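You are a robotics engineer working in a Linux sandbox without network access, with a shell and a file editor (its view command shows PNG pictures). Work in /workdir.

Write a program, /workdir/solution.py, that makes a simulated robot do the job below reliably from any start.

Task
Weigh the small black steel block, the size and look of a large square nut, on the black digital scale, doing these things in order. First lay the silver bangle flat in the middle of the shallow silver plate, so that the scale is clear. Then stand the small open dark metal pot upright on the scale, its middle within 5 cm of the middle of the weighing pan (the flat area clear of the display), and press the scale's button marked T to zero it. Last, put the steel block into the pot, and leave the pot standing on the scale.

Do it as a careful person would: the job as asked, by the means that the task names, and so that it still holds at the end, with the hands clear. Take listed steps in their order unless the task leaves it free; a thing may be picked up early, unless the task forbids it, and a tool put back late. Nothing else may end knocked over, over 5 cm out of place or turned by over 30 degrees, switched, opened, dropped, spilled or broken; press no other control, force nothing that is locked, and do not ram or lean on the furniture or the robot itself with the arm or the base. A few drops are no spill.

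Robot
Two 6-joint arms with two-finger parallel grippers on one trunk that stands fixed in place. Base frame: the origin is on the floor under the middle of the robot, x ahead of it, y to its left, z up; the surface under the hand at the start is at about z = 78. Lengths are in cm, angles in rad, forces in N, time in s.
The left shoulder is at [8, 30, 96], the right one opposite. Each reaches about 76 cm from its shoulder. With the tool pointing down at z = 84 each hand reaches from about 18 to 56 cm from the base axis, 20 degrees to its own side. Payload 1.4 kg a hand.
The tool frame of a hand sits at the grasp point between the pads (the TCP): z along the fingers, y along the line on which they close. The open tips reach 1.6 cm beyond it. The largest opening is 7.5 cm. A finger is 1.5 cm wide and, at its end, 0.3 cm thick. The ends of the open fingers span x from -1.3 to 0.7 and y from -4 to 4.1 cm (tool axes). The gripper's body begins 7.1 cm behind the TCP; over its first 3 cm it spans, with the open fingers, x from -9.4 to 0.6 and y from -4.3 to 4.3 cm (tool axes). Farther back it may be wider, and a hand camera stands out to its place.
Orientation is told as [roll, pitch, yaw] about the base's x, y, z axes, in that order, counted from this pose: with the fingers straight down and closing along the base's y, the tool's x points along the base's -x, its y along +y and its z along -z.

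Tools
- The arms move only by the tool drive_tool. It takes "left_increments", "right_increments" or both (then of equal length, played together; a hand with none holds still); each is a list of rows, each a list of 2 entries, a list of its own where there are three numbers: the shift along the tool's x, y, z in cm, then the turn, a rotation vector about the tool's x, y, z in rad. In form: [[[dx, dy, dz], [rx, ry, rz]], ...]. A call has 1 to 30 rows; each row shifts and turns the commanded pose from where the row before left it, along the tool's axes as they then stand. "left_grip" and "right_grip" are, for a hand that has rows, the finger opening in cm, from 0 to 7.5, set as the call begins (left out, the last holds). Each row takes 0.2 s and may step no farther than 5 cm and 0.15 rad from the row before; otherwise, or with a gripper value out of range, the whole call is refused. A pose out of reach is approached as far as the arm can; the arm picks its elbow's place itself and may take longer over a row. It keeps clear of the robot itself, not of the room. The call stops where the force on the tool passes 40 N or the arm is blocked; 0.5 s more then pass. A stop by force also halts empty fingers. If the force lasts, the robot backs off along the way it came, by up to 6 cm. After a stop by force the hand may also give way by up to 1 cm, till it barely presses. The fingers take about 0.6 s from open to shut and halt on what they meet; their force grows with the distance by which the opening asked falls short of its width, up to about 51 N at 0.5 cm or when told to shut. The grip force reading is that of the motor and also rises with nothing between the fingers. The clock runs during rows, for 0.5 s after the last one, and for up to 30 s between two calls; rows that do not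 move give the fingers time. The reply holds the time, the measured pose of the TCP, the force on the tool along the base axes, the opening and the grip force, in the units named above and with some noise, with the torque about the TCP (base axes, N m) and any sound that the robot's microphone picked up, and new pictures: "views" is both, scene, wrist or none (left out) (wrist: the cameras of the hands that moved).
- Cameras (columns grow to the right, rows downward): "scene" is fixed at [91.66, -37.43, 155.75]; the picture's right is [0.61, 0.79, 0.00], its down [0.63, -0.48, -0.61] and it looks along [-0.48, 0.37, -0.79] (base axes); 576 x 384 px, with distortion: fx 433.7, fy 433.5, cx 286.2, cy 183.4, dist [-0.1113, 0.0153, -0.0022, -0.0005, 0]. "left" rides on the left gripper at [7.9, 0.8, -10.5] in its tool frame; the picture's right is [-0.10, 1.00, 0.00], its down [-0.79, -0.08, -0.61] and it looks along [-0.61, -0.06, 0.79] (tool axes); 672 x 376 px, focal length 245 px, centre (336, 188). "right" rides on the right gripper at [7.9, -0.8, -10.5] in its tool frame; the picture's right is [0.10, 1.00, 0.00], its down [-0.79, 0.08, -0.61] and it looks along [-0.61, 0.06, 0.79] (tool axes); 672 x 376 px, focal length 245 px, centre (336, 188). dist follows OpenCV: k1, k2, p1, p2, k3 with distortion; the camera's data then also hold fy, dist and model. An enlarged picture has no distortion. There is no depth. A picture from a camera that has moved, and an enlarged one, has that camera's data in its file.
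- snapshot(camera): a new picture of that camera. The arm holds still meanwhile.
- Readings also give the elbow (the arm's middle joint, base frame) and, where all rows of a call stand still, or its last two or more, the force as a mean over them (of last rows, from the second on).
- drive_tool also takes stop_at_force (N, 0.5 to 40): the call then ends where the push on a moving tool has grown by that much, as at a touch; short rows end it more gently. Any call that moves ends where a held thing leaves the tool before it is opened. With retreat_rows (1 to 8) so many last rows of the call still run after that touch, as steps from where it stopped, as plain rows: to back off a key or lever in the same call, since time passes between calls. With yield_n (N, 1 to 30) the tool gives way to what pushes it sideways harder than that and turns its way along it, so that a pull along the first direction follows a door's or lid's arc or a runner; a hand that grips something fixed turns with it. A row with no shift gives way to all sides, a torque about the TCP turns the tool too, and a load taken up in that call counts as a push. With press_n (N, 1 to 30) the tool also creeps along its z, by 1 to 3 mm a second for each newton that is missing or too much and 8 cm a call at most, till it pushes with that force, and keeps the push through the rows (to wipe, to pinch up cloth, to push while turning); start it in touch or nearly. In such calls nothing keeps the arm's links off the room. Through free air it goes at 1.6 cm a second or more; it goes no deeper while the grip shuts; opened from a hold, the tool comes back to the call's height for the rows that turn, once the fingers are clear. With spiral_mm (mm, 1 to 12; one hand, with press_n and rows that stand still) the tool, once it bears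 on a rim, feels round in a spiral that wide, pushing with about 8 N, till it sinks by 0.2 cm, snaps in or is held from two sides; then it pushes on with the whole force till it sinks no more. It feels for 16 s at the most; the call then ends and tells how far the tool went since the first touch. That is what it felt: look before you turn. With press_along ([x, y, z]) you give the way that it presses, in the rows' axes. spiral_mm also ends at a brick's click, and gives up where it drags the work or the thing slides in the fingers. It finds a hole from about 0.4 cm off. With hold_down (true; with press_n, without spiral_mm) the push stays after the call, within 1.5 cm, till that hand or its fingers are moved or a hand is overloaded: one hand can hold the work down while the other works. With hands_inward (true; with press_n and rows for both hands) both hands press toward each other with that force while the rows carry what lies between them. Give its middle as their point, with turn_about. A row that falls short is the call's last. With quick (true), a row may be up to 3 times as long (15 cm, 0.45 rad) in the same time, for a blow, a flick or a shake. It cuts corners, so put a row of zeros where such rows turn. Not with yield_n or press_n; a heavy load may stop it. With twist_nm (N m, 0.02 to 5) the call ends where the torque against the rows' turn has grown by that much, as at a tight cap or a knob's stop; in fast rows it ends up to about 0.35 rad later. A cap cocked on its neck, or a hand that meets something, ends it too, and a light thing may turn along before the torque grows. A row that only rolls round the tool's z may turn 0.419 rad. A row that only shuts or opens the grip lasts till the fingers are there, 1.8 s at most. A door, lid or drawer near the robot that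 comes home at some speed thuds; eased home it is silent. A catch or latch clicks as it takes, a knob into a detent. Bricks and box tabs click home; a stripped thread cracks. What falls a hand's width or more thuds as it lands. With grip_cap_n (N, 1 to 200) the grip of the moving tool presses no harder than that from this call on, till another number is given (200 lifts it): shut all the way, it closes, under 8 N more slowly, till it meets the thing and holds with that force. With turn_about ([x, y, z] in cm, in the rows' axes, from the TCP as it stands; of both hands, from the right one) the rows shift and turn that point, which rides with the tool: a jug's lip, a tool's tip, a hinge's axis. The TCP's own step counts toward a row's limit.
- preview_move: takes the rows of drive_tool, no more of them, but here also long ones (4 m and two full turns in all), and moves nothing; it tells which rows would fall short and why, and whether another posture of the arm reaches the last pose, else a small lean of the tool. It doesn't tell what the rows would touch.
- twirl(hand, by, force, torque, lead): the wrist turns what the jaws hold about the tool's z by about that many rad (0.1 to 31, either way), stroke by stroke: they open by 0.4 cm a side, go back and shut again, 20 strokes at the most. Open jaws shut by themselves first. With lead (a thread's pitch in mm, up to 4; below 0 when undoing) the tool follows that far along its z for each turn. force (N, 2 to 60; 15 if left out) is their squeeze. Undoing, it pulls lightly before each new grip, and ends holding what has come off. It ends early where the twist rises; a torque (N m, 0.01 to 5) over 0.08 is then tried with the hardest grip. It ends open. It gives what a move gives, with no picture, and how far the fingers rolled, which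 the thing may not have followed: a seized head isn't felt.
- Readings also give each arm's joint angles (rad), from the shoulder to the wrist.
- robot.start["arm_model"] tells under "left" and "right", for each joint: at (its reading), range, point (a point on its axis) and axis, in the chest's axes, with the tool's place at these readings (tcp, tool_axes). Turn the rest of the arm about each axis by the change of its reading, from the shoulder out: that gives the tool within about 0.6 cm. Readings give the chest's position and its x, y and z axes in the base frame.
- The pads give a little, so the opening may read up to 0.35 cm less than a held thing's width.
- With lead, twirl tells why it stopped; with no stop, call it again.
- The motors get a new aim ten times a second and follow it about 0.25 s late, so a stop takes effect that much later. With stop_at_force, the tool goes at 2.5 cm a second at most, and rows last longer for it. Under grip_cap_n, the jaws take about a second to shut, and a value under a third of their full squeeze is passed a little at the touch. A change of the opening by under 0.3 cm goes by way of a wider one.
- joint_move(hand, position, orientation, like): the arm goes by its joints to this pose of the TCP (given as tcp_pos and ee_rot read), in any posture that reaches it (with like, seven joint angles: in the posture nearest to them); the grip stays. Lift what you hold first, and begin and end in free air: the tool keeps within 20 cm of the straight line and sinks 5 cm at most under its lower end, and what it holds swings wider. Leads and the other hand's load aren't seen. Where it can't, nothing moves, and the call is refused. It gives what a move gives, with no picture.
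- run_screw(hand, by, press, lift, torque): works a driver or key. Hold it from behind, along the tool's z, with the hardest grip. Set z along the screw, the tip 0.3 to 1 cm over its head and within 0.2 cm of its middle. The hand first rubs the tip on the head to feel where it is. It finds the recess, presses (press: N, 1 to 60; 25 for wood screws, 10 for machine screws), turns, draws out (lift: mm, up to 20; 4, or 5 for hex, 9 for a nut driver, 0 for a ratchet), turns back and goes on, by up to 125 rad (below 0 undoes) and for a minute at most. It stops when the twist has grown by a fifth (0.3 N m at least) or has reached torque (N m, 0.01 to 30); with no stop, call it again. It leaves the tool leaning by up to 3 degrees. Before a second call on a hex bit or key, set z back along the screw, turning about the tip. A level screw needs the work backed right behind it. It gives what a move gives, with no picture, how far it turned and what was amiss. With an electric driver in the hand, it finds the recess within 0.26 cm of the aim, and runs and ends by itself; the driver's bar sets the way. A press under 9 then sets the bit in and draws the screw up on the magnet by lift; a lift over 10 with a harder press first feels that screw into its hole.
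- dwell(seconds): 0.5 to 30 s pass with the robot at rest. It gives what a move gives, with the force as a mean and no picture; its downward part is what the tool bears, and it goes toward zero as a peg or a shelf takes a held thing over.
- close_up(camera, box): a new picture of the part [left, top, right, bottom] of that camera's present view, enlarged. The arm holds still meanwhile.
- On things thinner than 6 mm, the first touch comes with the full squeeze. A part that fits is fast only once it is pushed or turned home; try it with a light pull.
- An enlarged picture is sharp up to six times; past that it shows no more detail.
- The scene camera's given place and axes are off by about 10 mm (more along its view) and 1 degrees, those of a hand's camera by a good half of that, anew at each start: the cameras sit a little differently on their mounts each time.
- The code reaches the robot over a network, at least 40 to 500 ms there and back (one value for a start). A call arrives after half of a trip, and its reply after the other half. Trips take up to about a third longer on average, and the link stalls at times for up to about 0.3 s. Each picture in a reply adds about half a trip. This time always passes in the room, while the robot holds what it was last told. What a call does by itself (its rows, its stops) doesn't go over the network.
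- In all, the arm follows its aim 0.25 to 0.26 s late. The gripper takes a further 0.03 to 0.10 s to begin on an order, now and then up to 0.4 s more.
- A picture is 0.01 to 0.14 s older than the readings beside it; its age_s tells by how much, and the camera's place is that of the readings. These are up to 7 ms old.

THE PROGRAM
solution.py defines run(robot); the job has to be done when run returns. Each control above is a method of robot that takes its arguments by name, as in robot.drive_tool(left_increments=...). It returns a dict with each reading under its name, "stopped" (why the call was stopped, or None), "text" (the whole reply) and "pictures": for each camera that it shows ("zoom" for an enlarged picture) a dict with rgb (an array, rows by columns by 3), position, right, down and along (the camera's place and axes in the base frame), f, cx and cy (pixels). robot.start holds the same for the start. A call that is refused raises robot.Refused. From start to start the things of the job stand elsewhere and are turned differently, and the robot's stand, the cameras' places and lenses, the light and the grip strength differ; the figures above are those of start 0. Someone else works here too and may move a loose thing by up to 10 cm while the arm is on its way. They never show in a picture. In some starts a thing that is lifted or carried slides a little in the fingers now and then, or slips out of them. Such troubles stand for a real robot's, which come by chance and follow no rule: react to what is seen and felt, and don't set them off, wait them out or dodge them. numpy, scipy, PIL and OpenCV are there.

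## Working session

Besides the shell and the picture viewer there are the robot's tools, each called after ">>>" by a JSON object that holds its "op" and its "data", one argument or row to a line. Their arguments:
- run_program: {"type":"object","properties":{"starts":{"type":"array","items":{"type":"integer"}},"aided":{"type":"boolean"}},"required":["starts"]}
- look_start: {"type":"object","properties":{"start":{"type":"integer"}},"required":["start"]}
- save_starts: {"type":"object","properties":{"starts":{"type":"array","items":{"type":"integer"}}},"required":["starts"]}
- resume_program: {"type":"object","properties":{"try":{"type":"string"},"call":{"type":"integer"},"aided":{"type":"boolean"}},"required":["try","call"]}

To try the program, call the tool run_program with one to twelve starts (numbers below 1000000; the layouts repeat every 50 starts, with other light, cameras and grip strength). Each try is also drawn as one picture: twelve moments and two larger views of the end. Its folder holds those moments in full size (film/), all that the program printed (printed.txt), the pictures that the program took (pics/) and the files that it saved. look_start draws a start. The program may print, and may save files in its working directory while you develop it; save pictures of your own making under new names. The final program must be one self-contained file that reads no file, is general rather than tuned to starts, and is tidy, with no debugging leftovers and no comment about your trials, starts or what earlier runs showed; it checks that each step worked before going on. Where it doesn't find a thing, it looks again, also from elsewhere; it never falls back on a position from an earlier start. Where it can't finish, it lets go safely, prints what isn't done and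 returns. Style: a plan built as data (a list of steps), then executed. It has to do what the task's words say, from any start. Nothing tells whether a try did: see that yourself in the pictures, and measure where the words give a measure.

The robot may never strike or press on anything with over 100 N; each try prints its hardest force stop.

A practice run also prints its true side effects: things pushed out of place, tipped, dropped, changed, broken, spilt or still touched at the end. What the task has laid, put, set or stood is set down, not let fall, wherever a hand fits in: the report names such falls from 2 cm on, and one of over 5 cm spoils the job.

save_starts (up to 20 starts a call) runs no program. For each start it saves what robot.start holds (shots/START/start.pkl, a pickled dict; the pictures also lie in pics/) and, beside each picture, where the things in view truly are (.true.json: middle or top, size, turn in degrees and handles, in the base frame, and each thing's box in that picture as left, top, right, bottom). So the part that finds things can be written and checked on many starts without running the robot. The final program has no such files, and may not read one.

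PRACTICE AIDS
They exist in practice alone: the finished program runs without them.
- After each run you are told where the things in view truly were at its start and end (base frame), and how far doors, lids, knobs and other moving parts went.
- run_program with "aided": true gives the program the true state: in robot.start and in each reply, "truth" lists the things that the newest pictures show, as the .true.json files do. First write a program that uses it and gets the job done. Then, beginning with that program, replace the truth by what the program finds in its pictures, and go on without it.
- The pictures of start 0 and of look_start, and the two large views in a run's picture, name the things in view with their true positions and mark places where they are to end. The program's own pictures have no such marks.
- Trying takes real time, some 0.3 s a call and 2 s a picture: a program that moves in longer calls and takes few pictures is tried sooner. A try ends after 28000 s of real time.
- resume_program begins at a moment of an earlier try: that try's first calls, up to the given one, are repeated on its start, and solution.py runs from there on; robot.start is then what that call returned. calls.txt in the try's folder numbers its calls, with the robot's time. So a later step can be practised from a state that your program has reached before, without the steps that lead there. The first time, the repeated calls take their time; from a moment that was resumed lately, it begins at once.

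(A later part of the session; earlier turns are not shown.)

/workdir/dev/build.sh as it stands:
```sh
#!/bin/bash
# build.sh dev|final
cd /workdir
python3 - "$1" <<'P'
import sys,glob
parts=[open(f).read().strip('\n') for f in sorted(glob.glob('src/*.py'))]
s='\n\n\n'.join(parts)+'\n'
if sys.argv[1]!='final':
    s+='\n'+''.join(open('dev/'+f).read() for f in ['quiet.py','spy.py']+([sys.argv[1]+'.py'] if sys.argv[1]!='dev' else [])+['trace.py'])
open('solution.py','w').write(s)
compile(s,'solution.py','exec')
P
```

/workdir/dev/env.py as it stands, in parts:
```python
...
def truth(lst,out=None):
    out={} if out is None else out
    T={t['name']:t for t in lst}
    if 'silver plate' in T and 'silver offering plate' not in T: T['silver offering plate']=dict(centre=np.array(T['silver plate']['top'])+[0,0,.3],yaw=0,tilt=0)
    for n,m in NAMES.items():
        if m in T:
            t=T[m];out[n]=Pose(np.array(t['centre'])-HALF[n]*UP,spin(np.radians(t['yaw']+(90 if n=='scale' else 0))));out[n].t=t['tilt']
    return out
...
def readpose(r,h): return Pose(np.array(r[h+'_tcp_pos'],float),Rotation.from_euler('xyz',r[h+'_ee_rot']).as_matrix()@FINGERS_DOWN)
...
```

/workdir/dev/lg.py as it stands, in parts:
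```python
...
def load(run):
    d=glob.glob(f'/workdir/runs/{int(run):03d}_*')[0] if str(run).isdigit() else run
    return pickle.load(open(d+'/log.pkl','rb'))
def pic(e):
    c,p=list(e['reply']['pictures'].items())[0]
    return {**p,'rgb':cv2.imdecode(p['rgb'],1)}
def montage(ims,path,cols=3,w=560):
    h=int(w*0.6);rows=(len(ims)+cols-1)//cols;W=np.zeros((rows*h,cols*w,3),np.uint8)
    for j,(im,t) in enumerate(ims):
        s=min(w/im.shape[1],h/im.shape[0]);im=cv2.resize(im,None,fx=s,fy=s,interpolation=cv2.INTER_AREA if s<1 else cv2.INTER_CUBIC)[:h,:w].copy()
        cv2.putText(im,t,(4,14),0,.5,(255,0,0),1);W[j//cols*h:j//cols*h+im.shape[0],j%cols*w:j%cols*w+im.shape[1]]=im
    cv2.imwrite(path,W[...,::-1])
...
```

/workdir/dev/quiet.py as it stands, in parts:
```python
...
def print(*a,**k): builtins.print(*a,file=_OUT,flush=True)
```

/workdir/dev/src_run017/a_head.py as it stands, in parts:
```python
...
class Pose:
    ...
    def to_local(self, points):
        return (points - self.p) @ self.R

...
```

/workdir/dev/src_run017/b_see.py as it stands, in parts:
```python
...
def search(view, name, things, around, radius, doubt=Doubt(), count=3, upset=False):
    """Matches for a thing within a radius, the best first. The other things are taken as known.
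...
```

```bash
cd /workdir; dev/build.sh final; cat src/b_see.py
```

```text
# ---------------------------------------------------------------------------------------------
# Seeing: outlines of known shapes are searched for in a picture, then fitted to its edges
# ---------------------------------------------------------------------------------------------

class View:
    """A picture with its camera. Pixels marked as hidden are left out of all measuring."""

    def __init__(self, picture, eye=None):
        axes = np.column_stack([picture[k] for k in ("right", "down", "along")])
        self.eye = eye or Pose(np.array(picture["position"], float), axes)
        self.focal = np.array([picture["f"], picture.get("fy", picture["f"])])
        self.centre = np.array([picture["cx"], picture["cy"]]) - 0.5
        self.dist = picture.get("dist")
        self.grey = cv2.GaussianBlur(np.asarray(picture["rgb"], np.float32).mean(2), (0, 0), 0.7)
        self.hidden = np.zeros(self.grey.shape, np.uint8)

    def project(self, points):
        local = self.eye.to_local(points)
        xy = local[..., :2] / np.maximum(local[..., 2:], 0.5)
        if self.dist is not None:
            k1, k2, p1, p2, k3 = self.dist
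            r2 = np.minimum((xy ** 2).sum(-1, keepdims=True), 2.0)
            xy = (xy * (1 + r2 * (k1 + r2 * (k2 + r2 * k3)) + 2 * (xy @ [p2, p1])[..., None])
                  + r2 * [p2, p1])
        return xy * self.focal + self.centre

    def pixels_per_cm(self, point):
        return self.focal[0] / max(self.eye.to_local(point)[2], 5.0)

    @staticmethod
    def sample(image, pixels, outside=0.0):
        maps = pixels.reshape(-1, pixels.shape[-2], 2).astype(np.float32)
        values = cv2.remap(image, maps, None, cv2.INTER_LINEAR, borderValue=outside)
        return values.reshape(pixels.shape[:-1] + image.shape[2:])

    def shows(self, pixels):
        return self.sample(self.hidden, pixels, 255) == 0

    def without(self, *bodies, outside=False):
        """The same view with convex bodies (points in space) hidden, or all that is outside them."""
        cover = np.full_like(self.hidden, 255 * outside)
        for points in bodies:
            hull = cv2.convexHull(np.clip(self.project(points), -2000, 2000).astype(np.int32))
            cv2.fillConvexPoly(cover, hull, 0 if outside else 255)
            cv2.polylines(cover, [hull], True, 255, 4)
        view = copy(self)
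        view.hidden = self.hidden | cover
        return view

    def edge_field(self, blur, contrast):
        """Per pixel the direction of the brightness step, and the same with the angle doubled."""
        light = np.log(self.grey + DARK_LEVEL)
        step = np.gradient(light, axis=1) + 1j * np.gradient(light, axis=0)
        size = np.abs(step) + 1e-6
        crest = size / cv2.dilate(size, np.ones((3, 3), np.uint8))
        weight = size ** 2 / (size ** 2 + (0.7 * contrast) ** 2) * crest ** 4 * (self.hidden == 0)
        single, double = weight * step / size, weight * (step / size) ** 2
        layers = np.dstack([single.real, single.imag, double.real, double.imag])
        return cv2.GaussianBlur(layers.astype(np.float32), (0, 0), blur) * blur


@dataclass
class Edges:
    """Points on a thing's visible edges, in its own frame."""
    points: np.ndarray
    along: np.ndarray        # direction of the edge
    outward: np.ndarray      # tells which side of it is the outside
    sign: np.ndarray         # 1: brighter outside, -1: darker outside, 0: either
    weight: np.ndarray

    @staticmethod
    def of(points, along, outward, sign, weight=1.0):
        ones = np.ones(len(points))
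        return Edges(points, along * ones[:, None], outward * ones[:, None], sign * ones, weight * ones)

    def __add__(self, other):
        return Edges(*(np.concatenate(pair) for pair in zip(vars(self).values(), vars(other).values())))

    def __getitem__(self, chosen):
        return Edges(*(values[chosen] for values in vars(self).values()))

    def in_picture(self, view, pose):
        """The points' pixels and the edges' outward normals there."""
        pixels, ahead, outside = (view.project(pose.to_world(self.points + 0.02 * way))
                                  for way in (0.0, self.along, self.outward))
        normals = unit((ahead - pixels)[:, ::-1] * [1, -1])
        return pixels, normals * np.where(((outside - pixels) * normals).sum(1) < 0, -1, 1)[:, None]


def grid(*axes):
    return [values.ravel() for values in np.meshgrid(*axes, indexing="ij")]


def spokes(count):
    angles = (np.arange(count) + 0.5) * 2 * np.pi / count
    return np.column_stack([np.cos(angles), np.sin(angles), np.zeros(count)])


def circle_edges(radius, height, sign, weight=1.0, count=40):
    out = spokes(count)
    return Edges.of(radius * out + height * UP, np.cross(UP, out), out, sign, weight)


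def polygon_edges(corners, sign, count):
    """Edges round a convex polygon in space, at even distances."""
    sides = np.roll(corners, -1, axis=0) - corners
    ends = np.cumsum(np.linalg.norm(sides, axis=1))
    spots = (np.arange(count) + 0.5) * ends[-1] / count
    side = np.searchsorted(ends, spots)
    along = unit(sides[side])
    points = corners[side] + sides[side] - (ends[side] - spots)[:, None] * along
    return Edges.of(points, along, unit(points - corners.mean(0)), sign)


def silhouette(body, eye, sign, count):
    """The outline of a convex body, given by points, as seen from the eye."""
    ahead = unit(body.mean(0) - eye)
    across = np.linalg.svd(ahead[None])[2][1:]
    rays = body - eye
    flat = rays @ across.T / np.maximum(rays @ ahead, 0.5)[:, None]
    hull = cv2.convexHull((1000 * flat).astype(np.float32), returnPoints=False)[:, 0]
    return polygon_edges(body[hull], sign, count)


def rounded_rectangle(half, radius, height=0.0):
    out = spokes(32)
    return np.sign(out) * [*(half - radius), 0.0] + radius * out + height * UP


SCALE_TOP = rounded_rectangle(SCALE_HALF, SCALE_CORNER, SCALE_HEIGHT - 0.05)
DISPLAY = DISPLAY_MIDDLE + np.sign(spokes(4)) * [*DISPLAY_HALF, 0.0]
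SCALE_FRONT = np.vstack([DISPLAY, BUTTON_TOP + spokes(8)])


def scale_edges(eye, dark_ground):
    rim = polygon_edges(SCALE_TOP, 1, 110)
    out = np.cross(rim.along, UP)
    facing = ((eye - rim.points) * out).sum(1) > 0
    rim.points[facing, 2] = 0.3
    rim.weight[facing] = 0.15
    return rim + polygon_edges(DISPLAY, -1, 40)


BANGLE_BODY = np.vstack([(BANGLE_RADIUS + BANGLE_WIRE) * spokes(12) + height * UP
                         for height in (0.0, 2 * BANGLE_WIRE)])


def wire_edges(eye, height, half, sign, weight=1.0):
    """Both edges of a band that runs round the bangle, given by its half width and half height."""
    wire = circle_edges(BANGLE_RADIUS, height, sign, weight, 36)
    sight = unit(eye - wire.points)
    across = unit(np.cross(wire.along, sight))
    half = np.array(half)[[0, 0, 1]]
    inner, outer = (replace(wire, points=wire.points + side * half * unit(half * across),
                            outward=side * across) for side in (-1, 1))
    return outer + inner[np.abs((wire.along * sight).sum(1)) < 0.8]


def bangle_edges(eye, dark_ground):
    """The wire's upper side is bright on dark ground. On light ground it is dark with a gleam."""
    if dark_ground:
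        return wire_edges(eye, 0.59, (0.29, 0.12), -1)
    return wire_edges(eye, 0.78, (0.13, 0.12), -1) + wire_edges(eye, 0.44, (0.4, 0.45), 1, 0.6)


def plate_edges(eye, dark_ground):
    floor = circle_edges(WELL_RADIUS, 0.8, 0, 0.5, 36)
    in_sight = (unit(eye - floor.points) * (UP - floor.outward)).sum(1) > 0.1
    return (circle_edges(PLATE_RADIUS, PLATE_HEIGHT, 0, count=60) + floor[in_sight]
            + circle_edges(WELL_TOP_RADIUS, 1.17, 0, 0.3, 30))


POT_BODY = np.vstack([POT_RADIUS * spokes(48) + height * UP for height in (0.1, POT_HEIGHT)])


def pot_edges(eye, dark_ground):
    wall = silhouette(POT_BODY, eye, 0 if dark_ground else 1, 70)
    mouth = circle_edges(POT_RADIUS - POT_WALL, POT_HEIGHT, 1)
    if dark_ground:
        wall.weight[:] = 0.3
        return (mouth + circle_edges(POT_RADIUS + 0.05, POT_HEIGHT, -1, 0.6, 37)
                + wall[np.abs(wall.points[:, 2] - POT_HEIGHT / 2) < 2.5])
    wall.weight[wall.points[:, 2] < 0.2] = 0.2
    mouth.weight[:] = 0.5
    return wall + mouth[mouth.outward @ unit(eye * [1, 1, 0]) > 0.2]


BLOCK_SECTION = rounded_rectangle(BLOCK_HALF[1:], BLOCK_ROUNDING)[:, :2] + [0.0, BLOCK_HALF[2]]
BLOCK_BODY = np.vstack([np.insert(BLOCK_SECTION, 0, end * BLOCK_HALF[0], axis=1) for end in (-1, 1)])


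def block_edges(eye, dark_ground, axes=(0, 1, 2)):
    """The block's outline, less its foot, which mirrors the ground. On dark ground its top is bright.

    The axes tell which of its own directions lie along x, y and z.
    """
    half = BLOCK_HALF[list(axes)]
    body = (BLOCK_BODY - BLOCK_HALF[2] * UP)[:, axes] + half[2] * UP
    outline = silhouette(np.maximum(body, [-np.inf, -np.inf, 0.2]), eye, 0 if dark_ground else 1, 40)
    outline.weight[outline.points[:, 2] < 0.25] = 0.5
    on_end = axes[2] == 0
    if not dark_ground and not on_end:
        return outline
    outline.weight *= 0.4 if dark_ground else 1.0
    top = rounded_rectangle(half[:2] + 0.02, BLOCK_ROUNDING if on_end else 0.1, 2 * half[2] - 0.14)
    sides = outline[outline.points[:, 2] < top[0, 2] - 0.3]
    return polygon_edges(top, -1 if dark_ground else 0, 32) + sides


def finger_corners(opening, side, cuts):
    return np.array([[x, side * (opening / 2 + y), z] for z, back, front, thick in cuts
                     for x in (back, front) for y in (0.0, thick)])


def finger_edges(eye, dark_ground):
    """The outlines of the ends of the open fingers, in the tool frame."""
    outlines = [silhouette(finger_corners(WIDE_OPEN, side, SEEN_FINGER_CUTS[:2]), eye, 1, 90)
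                for side in (-1, 1)]
    both = outlines[0] + outlines[1]
    return both[both.points[:, 2] > SEEN_FINGER_CUTS[1, 0] + 0.2]


def attitudes(yaws, leans=(0.0,)):
    """Rotations that lean a thing forward and then turn it, from angles in degrees."""
    return Rotation.from_euler("yz", np.column_stack(grid(leans, yaws)), degrees=True).as_matrix()


@dataclass
class Shape:
    edges: Callable          # (eye in the thing's frame, on dark ground) -> Edges
    size: float              # half its width
    grid: float              # step of the search
    contrast: float          # relative change of brightness per pixel that makes a clear edge
    enough: float            # part of the edges in view that must be found
    slant: float             # how far its look may correct the slant of the hand
    supports: tuple = ()     # what it may rest on, other than the bench
    turns: np.ndarray = field(default_factory=lambda: attitudes([0.0]))     # to be searched
    trust: float = 0.0       # how much less is enough at the place where it was last seen
    sole: np.ndarray = None  # the points on which it may rest, if it does not stand level


SHAPES = {
    "scale": Shape(scale_edges, 14.0, 1.0, 0.08, 0.6, 0.05, (),
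                   attitudes(np.arange(-90, 90, 7.5)), 0.12),
    "plate": Shape(plate_edges, 8.0, 0.5, 0.025, 0.55, 0.03, trust=0.1),
    "pot": Shape(pot_edges, 5.0, 0.3, 0.04, 0.52, 0.03, ("scale",)),
    "bangle": Shape(bangle_edges, 3.5, 0.25, 0.05, 0.48, 0.005, ("scale", "plate"), trust=0.08),
    "block": Shape(block_edges, 1.5, 0.2, 0.08, 0.68, 0.002, ("plate", "scale"),
                   attitudes(np.arange(0, 180, 30)), 0.16),
}
# How things may also lie after a mishap: leaning on an edge, or on another side.
ALL_ROUND = np.arange(0, 360, 22.5)
UPSET_SHAPES = {
    "pot": [replace(SHAPES["pot"], turns=attitudes(ALL_ROUND, (16, 22, 28, 34, 40)),
                    sole=np.vstack([r * spokes(16) for r in np.linspace(0.8, POT_RADIUS, 5)]))],
    "bangle": [replace(SHAPES["bangle"], turns=attitudes(ALL_ROUND, (8, 14, 20, 27)),
                       sole=BANGLE_RADIUS * spokes(24))],
    "block": [replace(SHAPES["block"], edges=partial(block_edges, axes=axes))
              for axes in ((0, 2, 1), (2, 1, 0))],
}
FINGERS = Shape(finger_edges, 4.0, 0.2, 0.1, 0.8, 0.005)


@dataclass
class Match:
    pose: Pose               # the thing, on the ground as assumed
    lift: float              # how much higher it appears
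    slant: np.ndarray        # how it appears turned about the pivot
    apparent: Pose           # the thing with both of these applied
    found: float             # part of the visible edges that were found
    visible: float           # part of the edges that are in view

    @property
    def merit(self):
        return self.found * min(self.visible / 0.4, 1.0) * (0.9 + 0.1 * self.visible)


def nearest_edges(view, pixels, normals, sign, reach, contrast):
    """For each point: how far along its normal the best fitting edge lies, and how clear it is."""
    offsets = np.arange(-np.ceil(reach) - 1, np.ceil(reach) + 1.1, 0.5)
    lines = pixels[:, None] + offsets[:, None] * normals[:, None]
    sideways = normals[:, None, ::-1] * [1, -1]
    grey = np.mean([view.sample(view.grey, lines + k * sideways) for k in (-1, 0, 1)], axis=0)
    slope = (grey[:, 2:] - grey[:, :-2])
    slope = np.where(sign[:, None] == 0, np.abs(slope), sign[:, None] * slope)
    shown = view.shows(lines)
    strength = (slope / (grey[:, 1:-1] + DARK_LEVEL) * (shown[:, 2:] & shown[:, :-2]))[:, 1:-1]
    before, here, after = slope[:, :-2], slope[:, 1:-1], slope[:, 2:]
    crest = (here >= before) & (here > after) & (strength > 0)
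    bend = np.minimum(before - 2 * here + after, -1e-6)
    offsets = offsets[2:-2] + crest * 0.25 * (before - after) / bend
    clearness = crest * strength ** 2 / (strength ** 2 + (0.5 * contrast) ** 2)
    merit = clearness * np.abs(strength) ** 0.25 * np.exp(-(offsets / reach) ** 2)
    best = np.arange(len(pixels)), merit.argmax(1)
    return offsets[best], clearness[best]


@dataclass
class Doubt:
    """How far off the camera may be: in height, and in slant about a pivot."""
    height: float = 0.001
    slant: float = 0.001
    pivot: np.ndarray = None

    @property
    def lifts(self):
        return np.arange(-2, 3) * self.height if self.height > 0.3 else np.zeros(1)


def fit(view, shape, guess, lift, dark_ground, doubt):
    """Fit a shape to the picture's edges. One that is not level tells nothing about the camera."""
    level = shape.sole is None
    doubt = doubt if level else Doubt(doubt.height + 0.1, 0.05)
    spin_doubt = 3.0 if level and len(shape.turns) > 1 else 0.005
    prior = 1 / np.array([100.0, 100.0, doubt.height, doubt.slant, doubt.slant, spin_doubt])
    pivot = guess.p if doubt.pivot is None else doubt.pivot
    scale = view.pixels_per_cm(guess.p)

    def placed(x):
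        tipped = turn([x[3], x[4], 0.0])
        return Pose(tipped @ (guess.p + x[:3] - pivot) + pivot, tipped @ spin(x[5]) @ guess.R)

    x = np.array([0.0, 0.0, lift, 0.0, 0.0, 0.0])
    finest = max(2.0, 0.1 * scale)
    for reach in np.geomspace(max(2.0 * shape.grid * scale, finest), finest, 6):
        edges = shape.edges(placed(x).to_local(view.eye.p), dark_ground)
        pixels, normals = edges.in_picture(view, placed(x))
        offsets, clearness = nearest_edges(view, pixels, normals, edges.sign, reach, shape.contrast)
        slopes = np.column_stack([
            ((view.project(placed(x + 1e-3 * axis).to_world(edges.points)) - pixels) * normals).sum(1)
            for axis in np.eye(6)]) / 1e-3
        change = np.zeros(6)
        for width in reach * np.array([1.0, 0.6, 0.4, 0.3]):
            miss = offsets - slopes @ change
            weight = clearness * edges.weight / (1 + (miss / width) ** 2) ** 2 / (0.7 * reach) ** 2
            change = np.linalg.solve(slopes.T @ (slopes * weight[:, None]) + np.diag(prior ** 2),
                                     slopes.T @ (weight * offsets) - prior ** 2 * x)
        x = x + change
    visible = view.shows(pixels) * edges.weight
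    hit = clearness * np.exp(-(np.abs(miss) / (0.75 * finest)) ** 3)
    error = x * [0, 0, 1, 1, 1, 0] * level
    return Match(placed(x - error), error[2], np.array([*error[3:5], 0.0]), placed(x),
                 (hit * visible).sum() / max(visible.sum(), 1e-6), visible.sum() / edges.weight.sum())


def scan(view, shape, spots, turns, dark_ground, count):
    """Of the spots, each with the number of its turn, those at which the outline matches best."""
    scores = np.zeros(len(spots))
    tiles = np.floor(spots[:, :2] / (0.25 * np.linalg.norm(spots.mean(0) - view.eye.p)))
    groups = tiles @ [1e6, 1e3] + turns
    blur = max(1.0, 0.7 * shape.grid * view.pixels_per_cm(spots.mean(0)))
    steps = view.edge_field(blur, shape.contrast)
    for members in (np.flatnonzero(groups == group) for group in np.unique(groups)):
        middle = Pose(spots[members].mean(0), shape.turns[turns[members[0]]])
        edges = shape.edges(middle.to_local(view.eye.p), dark_ground)
        edges = edges[::max(len(edges.points) // 36, 1)]
        nx, ny = edges.in_picture(view, middle)[1].T
        signed, either = 0.6 * edges.sign, 1 - 0.6 * np.abs(edges.sign)
        pattern = np.column_stack([signed * nx, signed * ny,
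                                   either * (nx * nx - ny * ny), either * 2 * nx * ny])
        pixels = view.project(spots[members, None] + edges.points @ middle.R.T)
        votes = np.einsum("sek,ek->se", view.sample(steps, pixels), pattern) * edges.weight
        sides = np.eye(4)[np.round(np.arctan2(ny, nx) / (np.pi / 2)).astype(int)]
        scores[members] = np.sqrt(np.maximum(votes @ sides / edges.weight.sum(), 0.0)).sum(1)
    guesses = []
    while len(guesses) < count and scores.max() > 0:
        best = scores.argmax()
        guesses.append(Pose(spots[best], shape.turns[turns[best]]))
        scores[np.linalg.norm(spots - spots[best], axis=1) < max(0.3 * shape.size, 0.8)] = 0.0
    return guesses


def spots_around(point, radius, step, lifts=(0.0,)):
    offsets = np.column_stack(grid(*[np.arange(-radius, radius + step / 2, step)] * 2, lifts))
    return point + offsets[apart(offsets, [0, 0]) <= radius]


def surface_height(things, points, margin=0.0):
    """Height of the bench or of the things on it under points, the things grown by a margin."""
    height = np.full(points.shape[:-1], TABLE_Z)
    for name, pose in things.items():
        if name == "scale":
            inside = (np.abs(pose.to_local(points)[..., :2]) < SCALE_HALF + margin).all(-1)
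            top = SCALE_HEIGHT
        else:
            radius, top = {"plate": (PLATE_RADIUS, PLATE_HEIGHT), "pot": (POT_RADIUS, POT_HEIGHT),
                           "bangle": (BANGLE_RADIUS + BANGLE_WIRE, 2 * BANGLE_WIRE),
                           "block": (1.4, 2 * BLOCK_HALF[2])}[name]
            distance = apart(points, pose.p)
            inside = distance < radius + margin
            if name == "plate":
                top = np.interp(distance + margin, [WELL_RADIUS, WELL_TOP_RADIUS], [WELL_FLOOR, top])
        height = np.where(inside, np.maximum(height, pose.p[2] + top), height)
    return height


def on_scale(feet):
    return feet[..., 2] > TABLE_Z + SCALE_HEIGHT - 0.1


def restings(shape, supports, spots):
    """The places over the spots at which a shape would rest, and the numbers of their turns."""
    if shape.sole is None:
        heights = np.tile(surface_height(supports, spots), (len(shape.turns), 1))
        turns, chosen = np.nonzero(heights)
    else:
        soles = shape.sole @ np.swapaxes(shape.turns, 1, 2)
        heights = np.array([(surface_height(supports, spots[:, None] + sole) - sole[:, 2]).max(1)
                            for sole in soles])
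        level = surface_height(supports, spots[:, None] + shape.sole).max(1)
        turns, chosen = np.nonzero(heights < np.minimum(heights.min(0) + 0.2, level + 0.1))
    return np.column_stack([spots[chosen, :2], heights[turns, chosen]]), turns


def search(view, name, things, around, radius, doubt=Doubt(), count=3, upset=False):
    """Matches for a thing within a radius, the best first. The other things are taken as known.

    The block is sought on the scale only if it is thought to be there, and then nowhere else.
    """
    shape = SHAPES[name]
    if name == "scale" and name in things:
        shape = replace(shape, turns=things[name].R @ attitudes(np.arange(-15, 16, 7.5)))
    supports = {other: things[other] for other in shape.supports if other in things}
    spots = spots_around(around, radius, max(shape.grid, 1.3 / view.pixels_per_cm(around)))
    spots[:, 2] = surface_height(supports, spots)
    pixels = view.project(spots)
    spots = spots[((pixels > -40) & (pixels < np.add(view.grey.shape[::-1], 40))).all(1)
                  & (spots[:, 0] > BENCH_NEAREST) & (spots[:, 0] < BENCH_FARTHEST)]
    if name != "pot" and "pot" in things:
        view = view.without(things["pot"].to_world(POT_BODY))
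    grounds = (False, True)
    if name == "block" and "scale" in things:
        grounds = (name in things and bool(on_scale(things[name].p)),)
        view = view.without(things["scale"].to_world(SCALE_TOP), outside=grounds[0])
        view = view.without(things["scale"].to_world(SCALE_FRONT))
    matches = []
    for form, dark in product([shape, *UPSET_SHAPES.get(name, [])] if upset else [shape], grounds):
        places, turns = restings(form, supports, spots[on_scale(spots) == dark])
        matches += [fit(view, form, guess.shifted(-lift * UP), lift, dark, doubt)
                    for lift in doubt.lifts if len(places)
                    for guess in scan(view, form, places + lift * UP, turns, dark, count)]
    return sorted((match for match in matches if apart(match.pose.p, around) < radius + 2.0),
                  key=lambda match: -match.merit)


def best_match(view, name, things, around, radius, doubt=Doubt(), upset=False):
    """The best match close by. Unless it is a clear one, a clearly better one farther off wins."""
    shape = SHAPES[name]
    best, to_beat = None, shape.enough
    for reach in sorted({min(NEARBY, radius), radius}):
        for match in search(view, name, things, around, reach, doubt, upset=upset)[:1]:
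            expected = not best and name in things and apart(match.pose.p, things[name].p) < 1.5
            if match.merit + expected * shape.trust > to_beat:
                best, to_beat = match, max(match.merit, shape.enough) + 0.12
        if to_beat > 0.92:
            break
    return best


def shows_zero(view, scale):
    """Whether the display's centred text is as short as "0 g". None where it cannot be read."""
    x, y = np.meshgrid(*(np.arange(0.25 - half, half - 0.2, 0.08) for half in DISPLAY_HALF),
                       indexing="ij")
    pixels = view.project(scale.to_world(DISPLAY_MIDDLE + np.dstack([x, y, 0 * x])))
    grey = view.sample(view.grey, pixels)
    ink = (1 - grey / (cv2.morphologyEx(grey, cv2.MORPH_CLOSE, np.ones((13, 13))) + 1)).max(0)
    if not view.shows(pixels).all() or ink.max() < 0.15:
        return None
    text = y[0, ink > 0.4 * ink.max()]
    if abs(text[0] + text[-1]) > 0.8:
        return None
    return bool(text[-1] - text[0] < 2 * ZERO_TEXT)
```

```bash
cd /workdir && cat dev/env.py dev/seen.py dev/exp5.py; python3 - <<'P'
import sys;sys.path.insert(0,'/workdir/dev')
import lg
L=lg.load('runs/020_start227');M=lg.load('runs/020_start177')
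ims=[(lg.pic(L[i])['rgb'],f'227 {i}') for i in (127,139)]
k=[i for i,e in enumerate(M) if 'right' in e['reply']['pictures'] and e['reply'].get('right_grip_width',0)<7 and e['reply'].get('right_grip_width',0)>6]
ims+=[(lg.pic(M[i])['rgb'],f'177 {i}') for i in k[:2]]
lg.montage(ims,'/workdir/dev/w.png',2,672)
P
```

```text
import sys,glob,pickle,json,time
sys.path.insert(0,'/workdir/dev')
from lg import *
exec(''.join(open(f).read() for f in sorted(glob.glob('/workdir/src/*.py'))))
np.set_printoptions(precision=2,suppress=True,linewidth=200)
NAMES={'scale':'scale','bangle':'silver bangle','plate':'silver offering plate','pot':'punch pot','block':'steel die block'}
HALF={'scale':.9,'bangle':.42,'plate':.8,'pot':2.75,'block':.8}
def truth(lst,out=None):
    out={} if out is None else out
    T={t['name']:t for t in lst}
    if 'silver plate' in T and 'silver offering plate' not in T: T['silver offering plate']=dict(centre=np.array(T['silver plate']['top'])+[0,0,.3],yaw=0,tilt=0)
    for n,m in NAMES.items():
        if m in T:
            t=T[m];out[n]=Pose(np.array(t['centre'])-HALF[n]*UP,spin(np.radians(t['yaw']+(90 if n=='scale' else 0))));out[n].t=t['tilt']
    return out
def shot(i):
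    s=pickle.load(open(f'/workdir/shots/{i}/start.pkl','rb'));T={}
    for c in('left','right','scene'): truth(json.load(open(f'/workdir/shots/{i}/pics/000_{c}.true.json'))['things'],T)
    return s,T
def readpose(r,h): return Pose(np.array(r[h+'_tcp_pos'],float),Rotation.from_euler('xyz',r[h+'_ee_rot']).as_matrix()@FINGERS_DOWN)
def overlay(rgb,view,items,k=3,box=None,pad=15,gamma=.7):
    uvs=[]
    for name,pose,dark in items:
        e=SHAPES[name].edges(pose.to_local(view.eye.p),dark);uvs.append(view.project(pose.to_world(e.points)))
    u=np.vstack(uvs);H,W=rgb.shape[:2]
    x0,y0,x1,y1=box or (int(np.clip(u[:,0].min()-pad,0,W-20)),int(np.clip(u[:,1].min()-pad,0,H-20)),int(np.clip(u[:,0].max()+pad,20,W)),int(np.clip(u[:,1].max()+pad,20,H)))
    k=min(560/(x1-x0),336/(y1-y0))
    im=cv2.resize((255*(rgb[y0:y1,x0:x1]/255.)**gamma).astype(np.uint8),None,fx=k,fy=k,interpolation=cv2.INTER_CUBIC)
    for p in u:
        q=((p-[x0,y0]+.5)*k-.5).round().astype(int)
        if abs(q).max()<5000: cv2.circle(im,tuple(q),1,(255,0,0),-1)
    return im
def dview(d):
    p={**d['pic'],'rgb':cv2.imdecode(d['pic']['rgb'],1)};T={k:Pose(*q) for k,q in d['T'].items()}
    if d['cam']=='zoom':
        k=min(1,DETAIL/View(p).pixels_per_cm(T['scale'].p));p={**p,'rgb':cv2.resize(p['rgb'],None,fx=k,fy=k,interpolation=cv2.INTER_AREA),'f':p['f']*k,'cx':p['cx']*k,'cy':p['cy']*k};v=View(p)
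    else: v=View(p);v.eye=Pose(*d['eye']);v.hidden=cv2.imdecode(d['hidden'],0)
    return p,v,T
def level(v,m,pivot):
    v=copy(v);Q=turn(-m.slant);v.eye=Pose(Q@(v.eye.p-pivot)+pivot-m.lift*UP,Q@v.eye.R);return v
from env import *
# seen.py RUN:idx,idx ...   [re] -> overlay of logged best match (or re-run with the present code)
def rebuild(e,k=-1):
    s=e['seen'][k];p=pic(e);v=View(p);v.eye=Pose(*s['eye']);v.hidden=cv2.imdecode(s['hidden'],0)
    return p,v,s,{n:Pose(*q) for n,q in s['things'].items()}
def rundir(r):
    a,b=r.split('_');return 'runs/%03d_start%s'%(int(a),b)
if __name__=='__main__':
    ims=[];re='re' in sys.argv;full='full' in sys.argv
    for a in sys.argv[1:]:
        if ':' not in a: continue
        r,idx=a.split(':');L=load(rundir(r))
        for i in map(int,idx.split(',')):
            if 'seen' not in L[i]: ims.append((pic(L[i])['rgb'],f'{r}:{i}'));continue
            p,v,s,things=rebuild(L[i]);n=s['name']
            if re:
                m=search(v,n,things,s['around'],s['radius'],Doubt(*s['doubt']))[0];P=m.apparent;mer=m.merit;print(r,i,n,'%.2f'%mer,m.pose.p-s['true'].get(n,0),'%.2f'%m.lift)
            else: P=Pose(*s['best'][:2]);mer=s['best'][2]
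            dark=n not in('scale','plate') and abs(P.p[2]-79.8)<.9
            ims.append((overlay(p['rgb'],v,[(n,P,dark)],pad=14,box=(0,0,*p['rgb'].shape[1::-1]) if full else None),f'{r}:{i} {mer:.2f}'))
    c=3 if len(ims)<=9 and full else 6
    montage(ims,'dev/w.png',c,1500//c)
# ---- dev: drop the pot at the scale's edge (twice), then the block over the pan, the bangle at an edge
import random as _random
_DROP={}
_follow=Arm.follow
def _gap(job,n,P):
    if n=='bangle' and _DROP['plate']: return apart(P,job.things['plate'].p)-4.0
    return (np.abs(job.things['scale'].to_local(P)[:2])-SCALE_HALF).max() if n!='block' else apart(P,job.things['pot'].p)
def _fo(a,poses,step):
    job=_S['job']
    if 'rng' not in _DROP:
        _DROP['rng']=g=_random.Random(int(job.scene.grey.sum()));_DROP['plate']=g.random()<.6
        _DROP['f']={'bangle':[g.uniform(0,6) if _DROP['plate'] else g.uniform(0,2.5)],'pot':[g.uniform(0,2.8)],'block':[g.uniform(4.5,12)]}
    if a.load and _DROP['f'].get(a.load.name):
        n=a.load.name;d=_DROP['f'][n][0];s=-1 if n=='bangle' and not _DROP['plate'] else 1
        last=a.pose
        for k,p in enumerate(poses):
            for f in np.arange(0,1.01,.1):
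                q=last.toward(p,f)
                if s*(_gap(job,n,q.to_world(a.load.seat.p))-d)<=0:
                    _DROP['f'][n].pop(0);_follow(a,poses[:k]+[q],step);a.grip(a.width+1.2);a.drive([a.aim.shifted(7*UP)],1.5);a.grip(0.0)
                    job.scene_view();print('DROPPED',n,'%.2f'%d,'at',_T.get(n),'tilt',_T.get(n+'t'),'scale-local',job.things['scale'].to_local(_T.get(n)))
                    raise Setback('injected slip')
            last=p
    _follow(a,poses,step)
Arm.follow=_fo
```

View /workdir/dev/w.png

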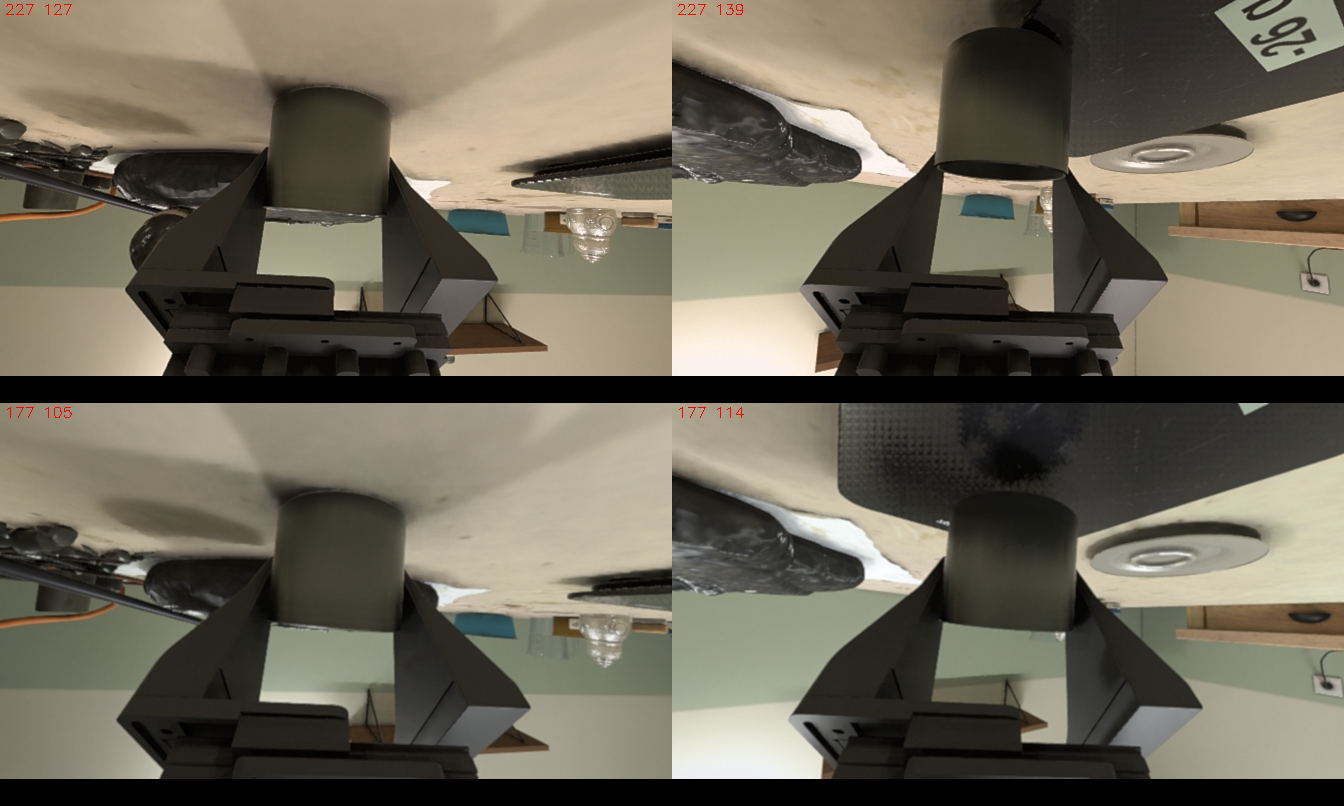

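```bash
cd /workdir && cat > dev/slides.py <<'P'
from env import *
import os
runs=sys.argv[1] if len(sys.argv)>1 else '01[0-68]_* 020_*'
cnt=Counter()
for d in sorted(sum((glob.glob('runs/'+r) for r in runs.split()),[])):
    if not os.path.exists(d+'/log.pkl'): continue
    L=load(d);held={}
    for i,e in enumerate(L):
        r=e['reply']
        if e['call']!='drive_tool': continue
        T=truth(r.get('truth') or [])
        for h in('left','right'):
            if h+'_increments' not in e['args']: continue
            P=readpose(r,h);w=r[h+'_grip_width']
            if h+'_grip' in e['args']:
                if h in held and e['args'][h+'_grip']>0: 
                    H=held.pop(h);cnt[H['n']]+=1
                    if H['max']>0.7: print(d[5:],H['n'],'grip',H['i'],'tilt %.0f'%H['tilt'],'w',H['w'],'force',H['f'],H['ev'][:6])
                if e['args'][h+'_grip']==0 and w>.25:
                    n='bangle' if w<1.2 else 'block' if w<3 else 'pot'
                    if n in T: held[h]=dict(n=n,i=i,s=P.to_local(T[n].p),max=0,ev=[],z=P.p[2],t=r['time_s'],tilt=np.degrees(np.pi-P.tilt),w=w,f=r[h+'_grip_force'])
            elif h in held and held[h]['n'] in T:
                H=held[h];dv=P.R@(P.to_local(T[H['n']].p)-H['s']);m=np.linalg.norm(dv)
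                if m>H['max']+.3 and m>.7: H['ev'].append('+%d %.0fs up%.1f d=%s t%d w%.2f'%(i-H['i'],r['time_s']-H['t'],P.p[2]-H['z'],dv.round(1),T[H['n']].t,w))
                if m>H['max']+.3 or m<=.7: H['max']=max(H['max'],m)
print(cnt)
P
cd dev && cd .. && PYTHONPATH=dev python3 dev/slides.py | cut -c1-330; echo; grep -H "   true" runs/01[0-268]_*/out.txt runs/020_*/out.txt | python3 -c "
import sys,re,numpy as np
for l in sys.stdin:
    m=re.search(r'\[(.*?)\] -> \[(.*?)\]',l)
    a,b=[np.array(x.split(),float) for x in m.groups()]
    if np.linalg.norm(a-b)>3: print(l[5:].strip()[:130])
"
```

```text
010_start5/out.txt:   true pot [ 42.5  -18.1   77.95] -> [ 39.2  -25.8   77.95] tilt 0
010_start7/out.txt:   true pot [40.6   5.7  79.85] -> [39.    6.8  83.05] tilt 5
010_start7/out.txt:   true block [41.   5.4 80.5] -> [39.3  6.6 83.7] tilt 1
010_start7/out.txt:   true pot [39.    6.8  83.05] -> [20.2  27.4  77.55] tilt 111
010_start7/out.txt:   true block [39.3  6.6 83.7] -> [-8.1 54.7  4.2] tilt 62
010_start7/out.txt:   true block [-8.1 54.7  4.2] -> [-16.7  65.3   9. ] tilt 109
010_start7/out.txt:   true block [-16.7  65.3   9. ] -> [-18.4  68.9   0.2] tilt 90
010_start8/out.txt:   true pot [ 57.4  -42.8   77.95] -> [ 59.3  -47.6   77.95] tilt 0
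011_start16/out.txt:   true pot [ 61.8  -23.7   77.95] -> [ 64.6  -32.    77.95] tilt 0
011_start5/out.txt:   true pot [ 42.5  -18.1   77.95] -> [ 35.9  -16.5   77.95] tilt 0
011_start7/out.txt:   true pot [ 43.9  -13.7   77.95] -> [36.2  -8.6  77.95] tilt 0
012_start51/out.txt:   true pot [ 60.9  -27.6   77.95] -> [ 56.2  -21.7   77.95] tilt 0
012_start52/out.txt:   true pot [ 50.3  -19.2   77.95] -> [ 57.5  -20.1   77.95] tilt 0
012_start54/out.txt:   true pot [ 52.4  -26.5   77.95] -> [ 56.7  -33.3   77.95] tilt 0
012_start58/out.txt:   true pot [ 57.4  -42.8   77.95] -> [ 54.5  -47.4   77.95] tilt 0
012_start59/out.txt:   true pot [ 53.7  -28.1   77.95] -> [ 63.3  -30.7   77.95] tilt 0
012_start60/out.txt:   true pot [ 43.3  -35.8   77.95] -> [ 36.2  -35.3   77.95] tilt 0
016_start162/out.txt:   true pot [ 54.8  -12.5   77.95] -> [ 45.1  -13.2   77.95] tilt 0
020_start177/out.txt:   true pot [ 64.1  -21.5   77.95] -> [ 64.8  -26.7   77.95] tilt 0
020_start227/out.txt:   true scale [59.9  5.  78. ] -> [59.2 11.4 78. ] tilt 0Traceback (most recent call last):
  File "/workdir/dev/slides.py", line 1, in <module>
    from env import *
  File "/workdir/dev/env.py", line 3, in <module>
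    from lg import *
  File "/workdir/dev/lg.py", line 1, in <module>
    import pickle,sys,glob,cv2,numpy as np
ModuleNotFoundError: No module named 'cv2'
```

```bash
cd /workdir && python3 dev/slides.py | cut -c1-330
```

```text
010_start10 pot grip 113 tilt 22 w 6.39 force 50.7 ['+6 12s up4.2 d=[ 0.2 -0.8 -0.1] t2 w6.39', '+10 20s up3.8 d=[ 0.4 -1.1 -0.2] t2 w6.39']
010_start10 block grip 230 tilt 30 w 2.14 force 51.3 ['+5 10s up3.1 d=[0.7 0.5 0.2] t4 w2.14', '+6 14s up8.9 d=[1.4 0.5 0.3] t6 w2.14']
010_start11 block grip 252 tilt 22 w 1.82 force 52.0 ['+5 10s up9.7 d=[ 0.2  1.  -0.6] t9 w1.82']
010_start12 bangle grip 40 tilt 13 w 0.69 force 50.7 ['+6 13s up1.5 d=[ 0.2 -1.1  0.2] t1 w0.69', '+10 20s up0.4 d=[ 0.5 -1.4  0.3] t0 w0.69']
010_start4 pot grip 108 tilt 24 w 6.55 force 52.6 ['+12 20s up3.7 d=[ 0.3 -0.9 -0.3] t1 w6.55']
010_start4 block grip 282 tilt 29 w 1.85 force 53.0 ['+5 9s up3.3 d=[-0.3  0.9  0.2] t2 w1.85', '+6 13s up9.2 d=[-0.5  1.6  0.4] t4 w1.85']
010_start5 bangle grip 39 tilt 13 w 0.66 force 51.7 ['+6 12s up1.5 d=[ 0.4 -1.1  0.2] t0 w0.66', '+10 20s up0.1 d=[ 0.8 -1.3  0.2] t0 w0.66']
010_start5 pot grip 102 tilt 19 w 6.42 force 51.8 ['+6 12s up4.5 d=[ 0.4 -0.4 -0.4] t2 w6.42']
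011_start11 bangle grip 44 tilt 29 w 0.6 force 52.4 ['+11 17s up-0.0 d=[-0.4 -0.8  0.2] t5 w0.60']
011_start11 block grip 211 tilt 22 w 1.85 force 51.9 ['+4 9s up9.6 d=[ 0.2  0.8 -0.4] t9 w1.85']
011_start12 bangle grip 42 tilt 13 w 0.67 force 50.8 ['+6 13s up1.5 d=[ 0.2 -1.2  0.1] t0 w0.67', '+7 16s up1.7 d=[ 0.4 -1.4  0.1] t0 w0.67']
011_start12 pot grip 105 tilt 21 w 6.51 force 51.0 ['+10 19s up4.0 d=[-0.1 -0.7 -0.3] t1 w6.51']
011_start16 bangle grip 42 tilt 39 w 0.68 force 50.2 ['+7 16s up1.7 d=[-0.2 -1.2  0.1] t4 w0.68']
011_start16 pot grip 112 tilt 33 w 6.49 force 49.7 ['+8 18s up5.7 d=[-0.1  0.8 -0.5] t3 w6.49']
011_start16 block grip 232 tilt 34 w 1.88 force 50.5 ['+5 10s up10.1 d=[ 0.8  1.1 -0.7] t3 w1.87']
011_start4 block grip 289 tilt 30 w 1.8 force 53.3 ['+4 8s up3.6 d=[-0.4  0.7  0.1] t2 w1.80', '+5 12s up9.2 d=[-0.6  1.5  0.4] t5 w1.80']
011_start5 bangle grip 40 tilt 12 w 0.71 force 52.2 ['+6 13s up1.5 d=[ 0.4 -1.1  0.2] t1 w0.71', '+10 20s up0.2 d=[ 0.7 -1.4  0.2] t0 w0.71']
011_start5 block grip 212 tilt 4 w 2.19 force 52.2 ['+3 6s up7.9 d=[-0.5  0.6 -0.4] t12 w2.19', '+4 9s up9.5 d=[-0.6  1.  -0.8] t20 w2.19']
012_start51 block grip 217 tilt 21 w 1.82 force 60.1 ['+5 11s up9.7 d=[ 0.   0.8 -0.6] t12 w1.82']
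012_start54 pot grip 107 tilt 23 w 6.53 force 53.1 ['+6 10s up3.7 d=[ 0.1 -0.7 -0.2] t2 w6.52', '+7 13s up5.0 d=[ 0.5 -1.3 -0.1] t3 w6.52']
012_start54 block grip 210 tilt 29 w 1.83 force 53.6 ['+3 6s up4.7 d=[-0.4  0.9  0.3] t3 w1.83', '+4 9s up9.1 d=[-0.3  1.6  0.5] t4 w1.83']
012_start55 bangle grip 42 tilt 12 w 0.75 force 51.8 ['+6 13s up1.4 d=[ 0.3 -1.1  0.1] t0 w0.75', '+11 20s up1.3 d=[ 0.7 -1.3  0.2] t1 w0.75']
012_start55 block grip 207 tilt 3 w 2.17 force 52.3 ['+3 6s up8.8 d=[-0.5  0.6 -0.4] t14 w2.17', '+4 9s up9.4 d=[-0.6  0.9 -0.7] t20 w2.17']
012_start60 pot grip 111 tilt 22 w 6.42 force 50.9 ['+9 18s up3.8 d=[ 0.2 -0.9 -0.3] t2 w6.42']
012_start60 block grip 222 tilt 31 w 2.14 force 51.5 ['+4 8s up4.3 d=[0.7 0.5 0.2] t3 w2.14', '+5 12s up8.6 d=[1.3 0.6 0.4] t7 w2.14']
012_start62 bangle grip 42 tilt 13 w 0.7 force 51.1 ['+6 12s up1.5 d=[ 0.3 -1.   0.1] t1 w0.70', '+7 15s up1.8 d=[ 0.4 -1.3  0.2] t1 w0.70']
012_start62 block grip 224 tilt 16 w 1.81 force 51.4 ['+4 9s up9.4 d=[-0.8  0.9 -0.4] t6 w1.81']
013_start66 bangle grip 48 tilt 38 w 0.65 force 49.6 ['+6 13s up1.7 d=[-0.1 -1.3  0.2] t3 w0.65']
013_start66 block grip 207 tilt 40 w 2.15 force 50.2 ['+7 19s up3.7 d=[ 0.5 -0.1  0.8] t1 w2.15']
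014_start107 pot grip 159 tilt 18 w 6.43 force 55.3 ['+6 9s up4.5 d=[ 0.1 -2.8 -4.6] t0 w0.01', '+7 14s up17.7 d=[ 22.   22.1 -17.9] t0 w0.01']
014_start107 pot grip 201 tilt 18 w 6.42 force 54.9 ['+7 13s up4.4 d=[ 0.2  0.1 -1.2] t1 w6.44']
014_start110 pot grip 206 tilt 22 w 6.42 force 50.5 ['+5 8s up5.0 d=[-4. -7. -5.] t0 w0.01', '+6 13s up18.4 d=[ 21.5   7.6 -18.5] t0 w0.01']
014_start110 block grip 370 tilt 34 w 1.81 force 50.6 ['+3 6s up3.9 d=[-0.6  0.6  0.2] t5 w1.82', '+4 10s up6.6 d=[-1.   0.9  0.5] t8 w1.82']
015_start100 pot grip 266 tilt 43 w 6.43 force 51.2 ['+5 10s up3.7 d=[ 0.8  0.6 -0. ] t8 w6.43', '+6 14s up4.2 d=[ 1.1  0.9 -0.3] t3 w6.43']
015_start101 bangle grip 96 tilt 51 w 0.7 force 59.9 ['+5 10s up2.8 d=[ 0.3 -0.5 -0.5] t15 w0.70']
015_start101 pot grip 324 tilt 62 w 6.54 force 59.6 ['+6 12s up4.5 d=[ 0.8  0.4 -0.4] t6 w6.45', '+7 16s up3.8 d=[ 1.   0.4 -0.7] t4 w6.45']
015_start104 pot grip 278 tilt 46 w 6.42 force 52.8 ['+5 10s up4.3 d=[ 0.8 -0.4 -0.7] t6 w6.42', '+10 20s up3.6 d=[ 1.1 -0.7 -0.7] t3 w6.42']
015_start104 block grip 432 tilt 19 w 2.15 force 53.2 ['+3 6s up8.1 d=[-1.2 -0.1 -0.2] t3 w2.15', '+4 10s up7.8 d=[-1.8 -0.7 -0.2] t5 w2.15']
015_start108 pot grip 236 tilt 9 w 6.54 force 55.5 ['+6 12s up3.9 d=[-0.7 -0.1 -0.3] t15 w6.54', '+7 16s up1.9 d=[-1.2 -0.6 -0.5] t6 w6.54', '+8 19s up3.0 d=[-1.3 -0.9 -0.7] t1 w6.54']
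015_start110 pot grip 158 tilt 22 w 6.42 force 51.7 ['+5 9s up4.4 d=[ 0.1 -0.6 -0.5] t1 w6.42']
015_start110 pot grip 204 tilt 46 w 6.51 force 50.7 ['+5 11s up4.5 d=[ 0.5 -0.2 -0.6] t9 w6.51', '+6 14s up4.0 d=[ 0.9 -0.4 -0.6] t2 w6.51']
015_start110 pot grip 281 tilt 42 w 6.56 force 51.4 ['+5 11s up4.7 d=[ 0.4 -0.3 -0.5] t7 w6.56', '+6 14s up4.2 d=[ 0.8 -0.5 -0.5] t1 w6.56']
015_start110 pot grip 357 tilt 39 w 6.55 force 51.0 ['+5 11s up5.0 d=[-0.4 -1.1 -3.7] t2 w6.38']
015_start110 block grip 531 tilt 37 w 1.84 force 50.8 ['+4 7s up3.6 d=[-0.6  0.6  0.2] t7 w1.84', '+5 11s up8.4 d=[-0.9  1.1  0.6] t12 w1.84']
015_start110 block grip 591 tilt 13 w 2.15 force 50.9 ['+5 14s up7.6 d=[ 0.5 -0.7 -0.2] t7 w2.15']
015_start113 pot grip 186 tilt 40 w 6.43 force 58.1 ['+5 12s up4.3 d=[ 0.6  0.8 -0.2] t3 w6.43']
015_start114 pot grip 190 tilt 43 w 6.55 force 51.1 ['+5 10s up4.1 d=[ 1.5  0.4 -0.4] t2 w6.56']
015_start118 pot grip 190 tilt 26 w 6.51 force 58.9 ['+5 10s up3.2 d=[-1.1 -0.8 -0.9] t3 w6.51', '+13 19s up3.4 d=[-1.3 -1.1 -1.1] t1 w6.51']
016_start151 block grip 244 tilt 21 w 1.8 force 60.0 ['+5 11s up9.7 d=[ 0.   0.7 -0.6] t13 w1.80']
016_start155 bangle grip 53 tilt 14 w 0.71 force 51.9 ['+7 14s up1.6 d=[ 0.4 -0.9  0.2] t1 w0.71', '+11 22s up0.2 d=[ 0.8 -1.2  0.2] t2 w0.71']
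016_start155 block grip 301 tilt 12 w 2.18 force 51.7 ['+3 6s up9.0 d=[-0.5  0.5 -0.3] t7 w2.18', '+4 9s up9.1 d=[-0.6  0.8 -0.4] t10 w2.18']
016_start161 block grip 227 tilt 21 w 1.86 force 52.5 ['+4 9s up9.7 d=[ 0.1  0.7 -0.5] t8 w1.86']
016_start162 bangle grip 42 tilt 13 w 0.72 force 51.1 ['+6 13s up1.5 d=[ 0.2 -1.1  0.1] t1 w0.71', '+7 16s up1.7 d=[ 0.4 -1.4  0.2] t0 w0.71']
016_start162 block grip 228 tilt 16 w 1.83 force 50.8 ['+4 9s up9.8 d=[-0.7  0.9 -0.5] t7 w1.83']
016_start166 bangle grip 40 tilt 38 w 0.63 force 50.4 ['+6 12s up1.8 d=[-0.  -1.1  0.1] t3 w0.60']
016_start166 pot grip 106 tilt 30 w 6.44 force 49.9 ['+7 10s up5.6 d=[ 0.2 -6.3 -5.6] t0 w0.00', '+8 16s up18.2 d=[ 38.6  14.5 -18.7] t0 w0.00']
016_start166 pot grip 148 tilt 28 w 6.49 force 50.2 ['+5 9s up6.2 d=[-0.1  0.4 -0.9] t3 w6.41', '+16 26s up3.7 d=[-0.2  0.3 -1.4] t1 w6.42']
016_start166 block grip 258 tilt 36 w 1.84 force 49.5 ['+4 7s up11.3 d=[ 0.9  1.1 -0.7] t4 w1.84']
020_start227 pot grip 126 tilt 48 w 6.54 force 56.7 ['+6 9s up2.1 d=[-0.9 -0.1 -2.1] t0 w6.51', '+11 22s up3.8 d=[-0.6 -1.1 -2.4] t8 w6.48']
020_start74 bangle grip 40 tilt 16 w 0.74 force 56.7 ['+6 12s up1.7 d=[ 0.1 -1.1  0.2] t1 w0.70']
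020_start74 block grip 206 tilt 4 w 1.86 force 56.9 ['+3 6s up4.0 d=[-0.4  0.7 -0.4] t8 w1.86', '+4 10s up8.6 d=[-0.3  1.4 -0.8] t15 w1.86', '+5 14s up9.6 d=[-0.2  1.7 -1. ] t17 w1.86']
020_start78 pot grip 104 tilt 27 w 6.54 force 51.8 ['+17 26s up2.2 d=[-0.6  0.7 -0.2] t2 w6.50']
020_start80 bangle grip 46 tilt 31 w 0.68 force 59.8 ['+6 12s up1.8 d=[ 0.6 -0.6  0.1] t3 w0.67']
020_start80 pot grip 129 tilt 44 w 6.51 force 60.0 ['+7 13s up4.9 d=[ 0.5 -0.7 -0.2] t3 w6.41']
020_start80 block grip 243 tilt 22 w 1.85 force 60.0 ['+3 6s up4.5 d=[ 1.   0.7 -0.1] t1 w1.85', '+4 10s up10.2 d=[1.9 0.3 0.1] t5 w1.85']
Counter({'pot': 103, 'bangle': 101, 'block': 90})
```

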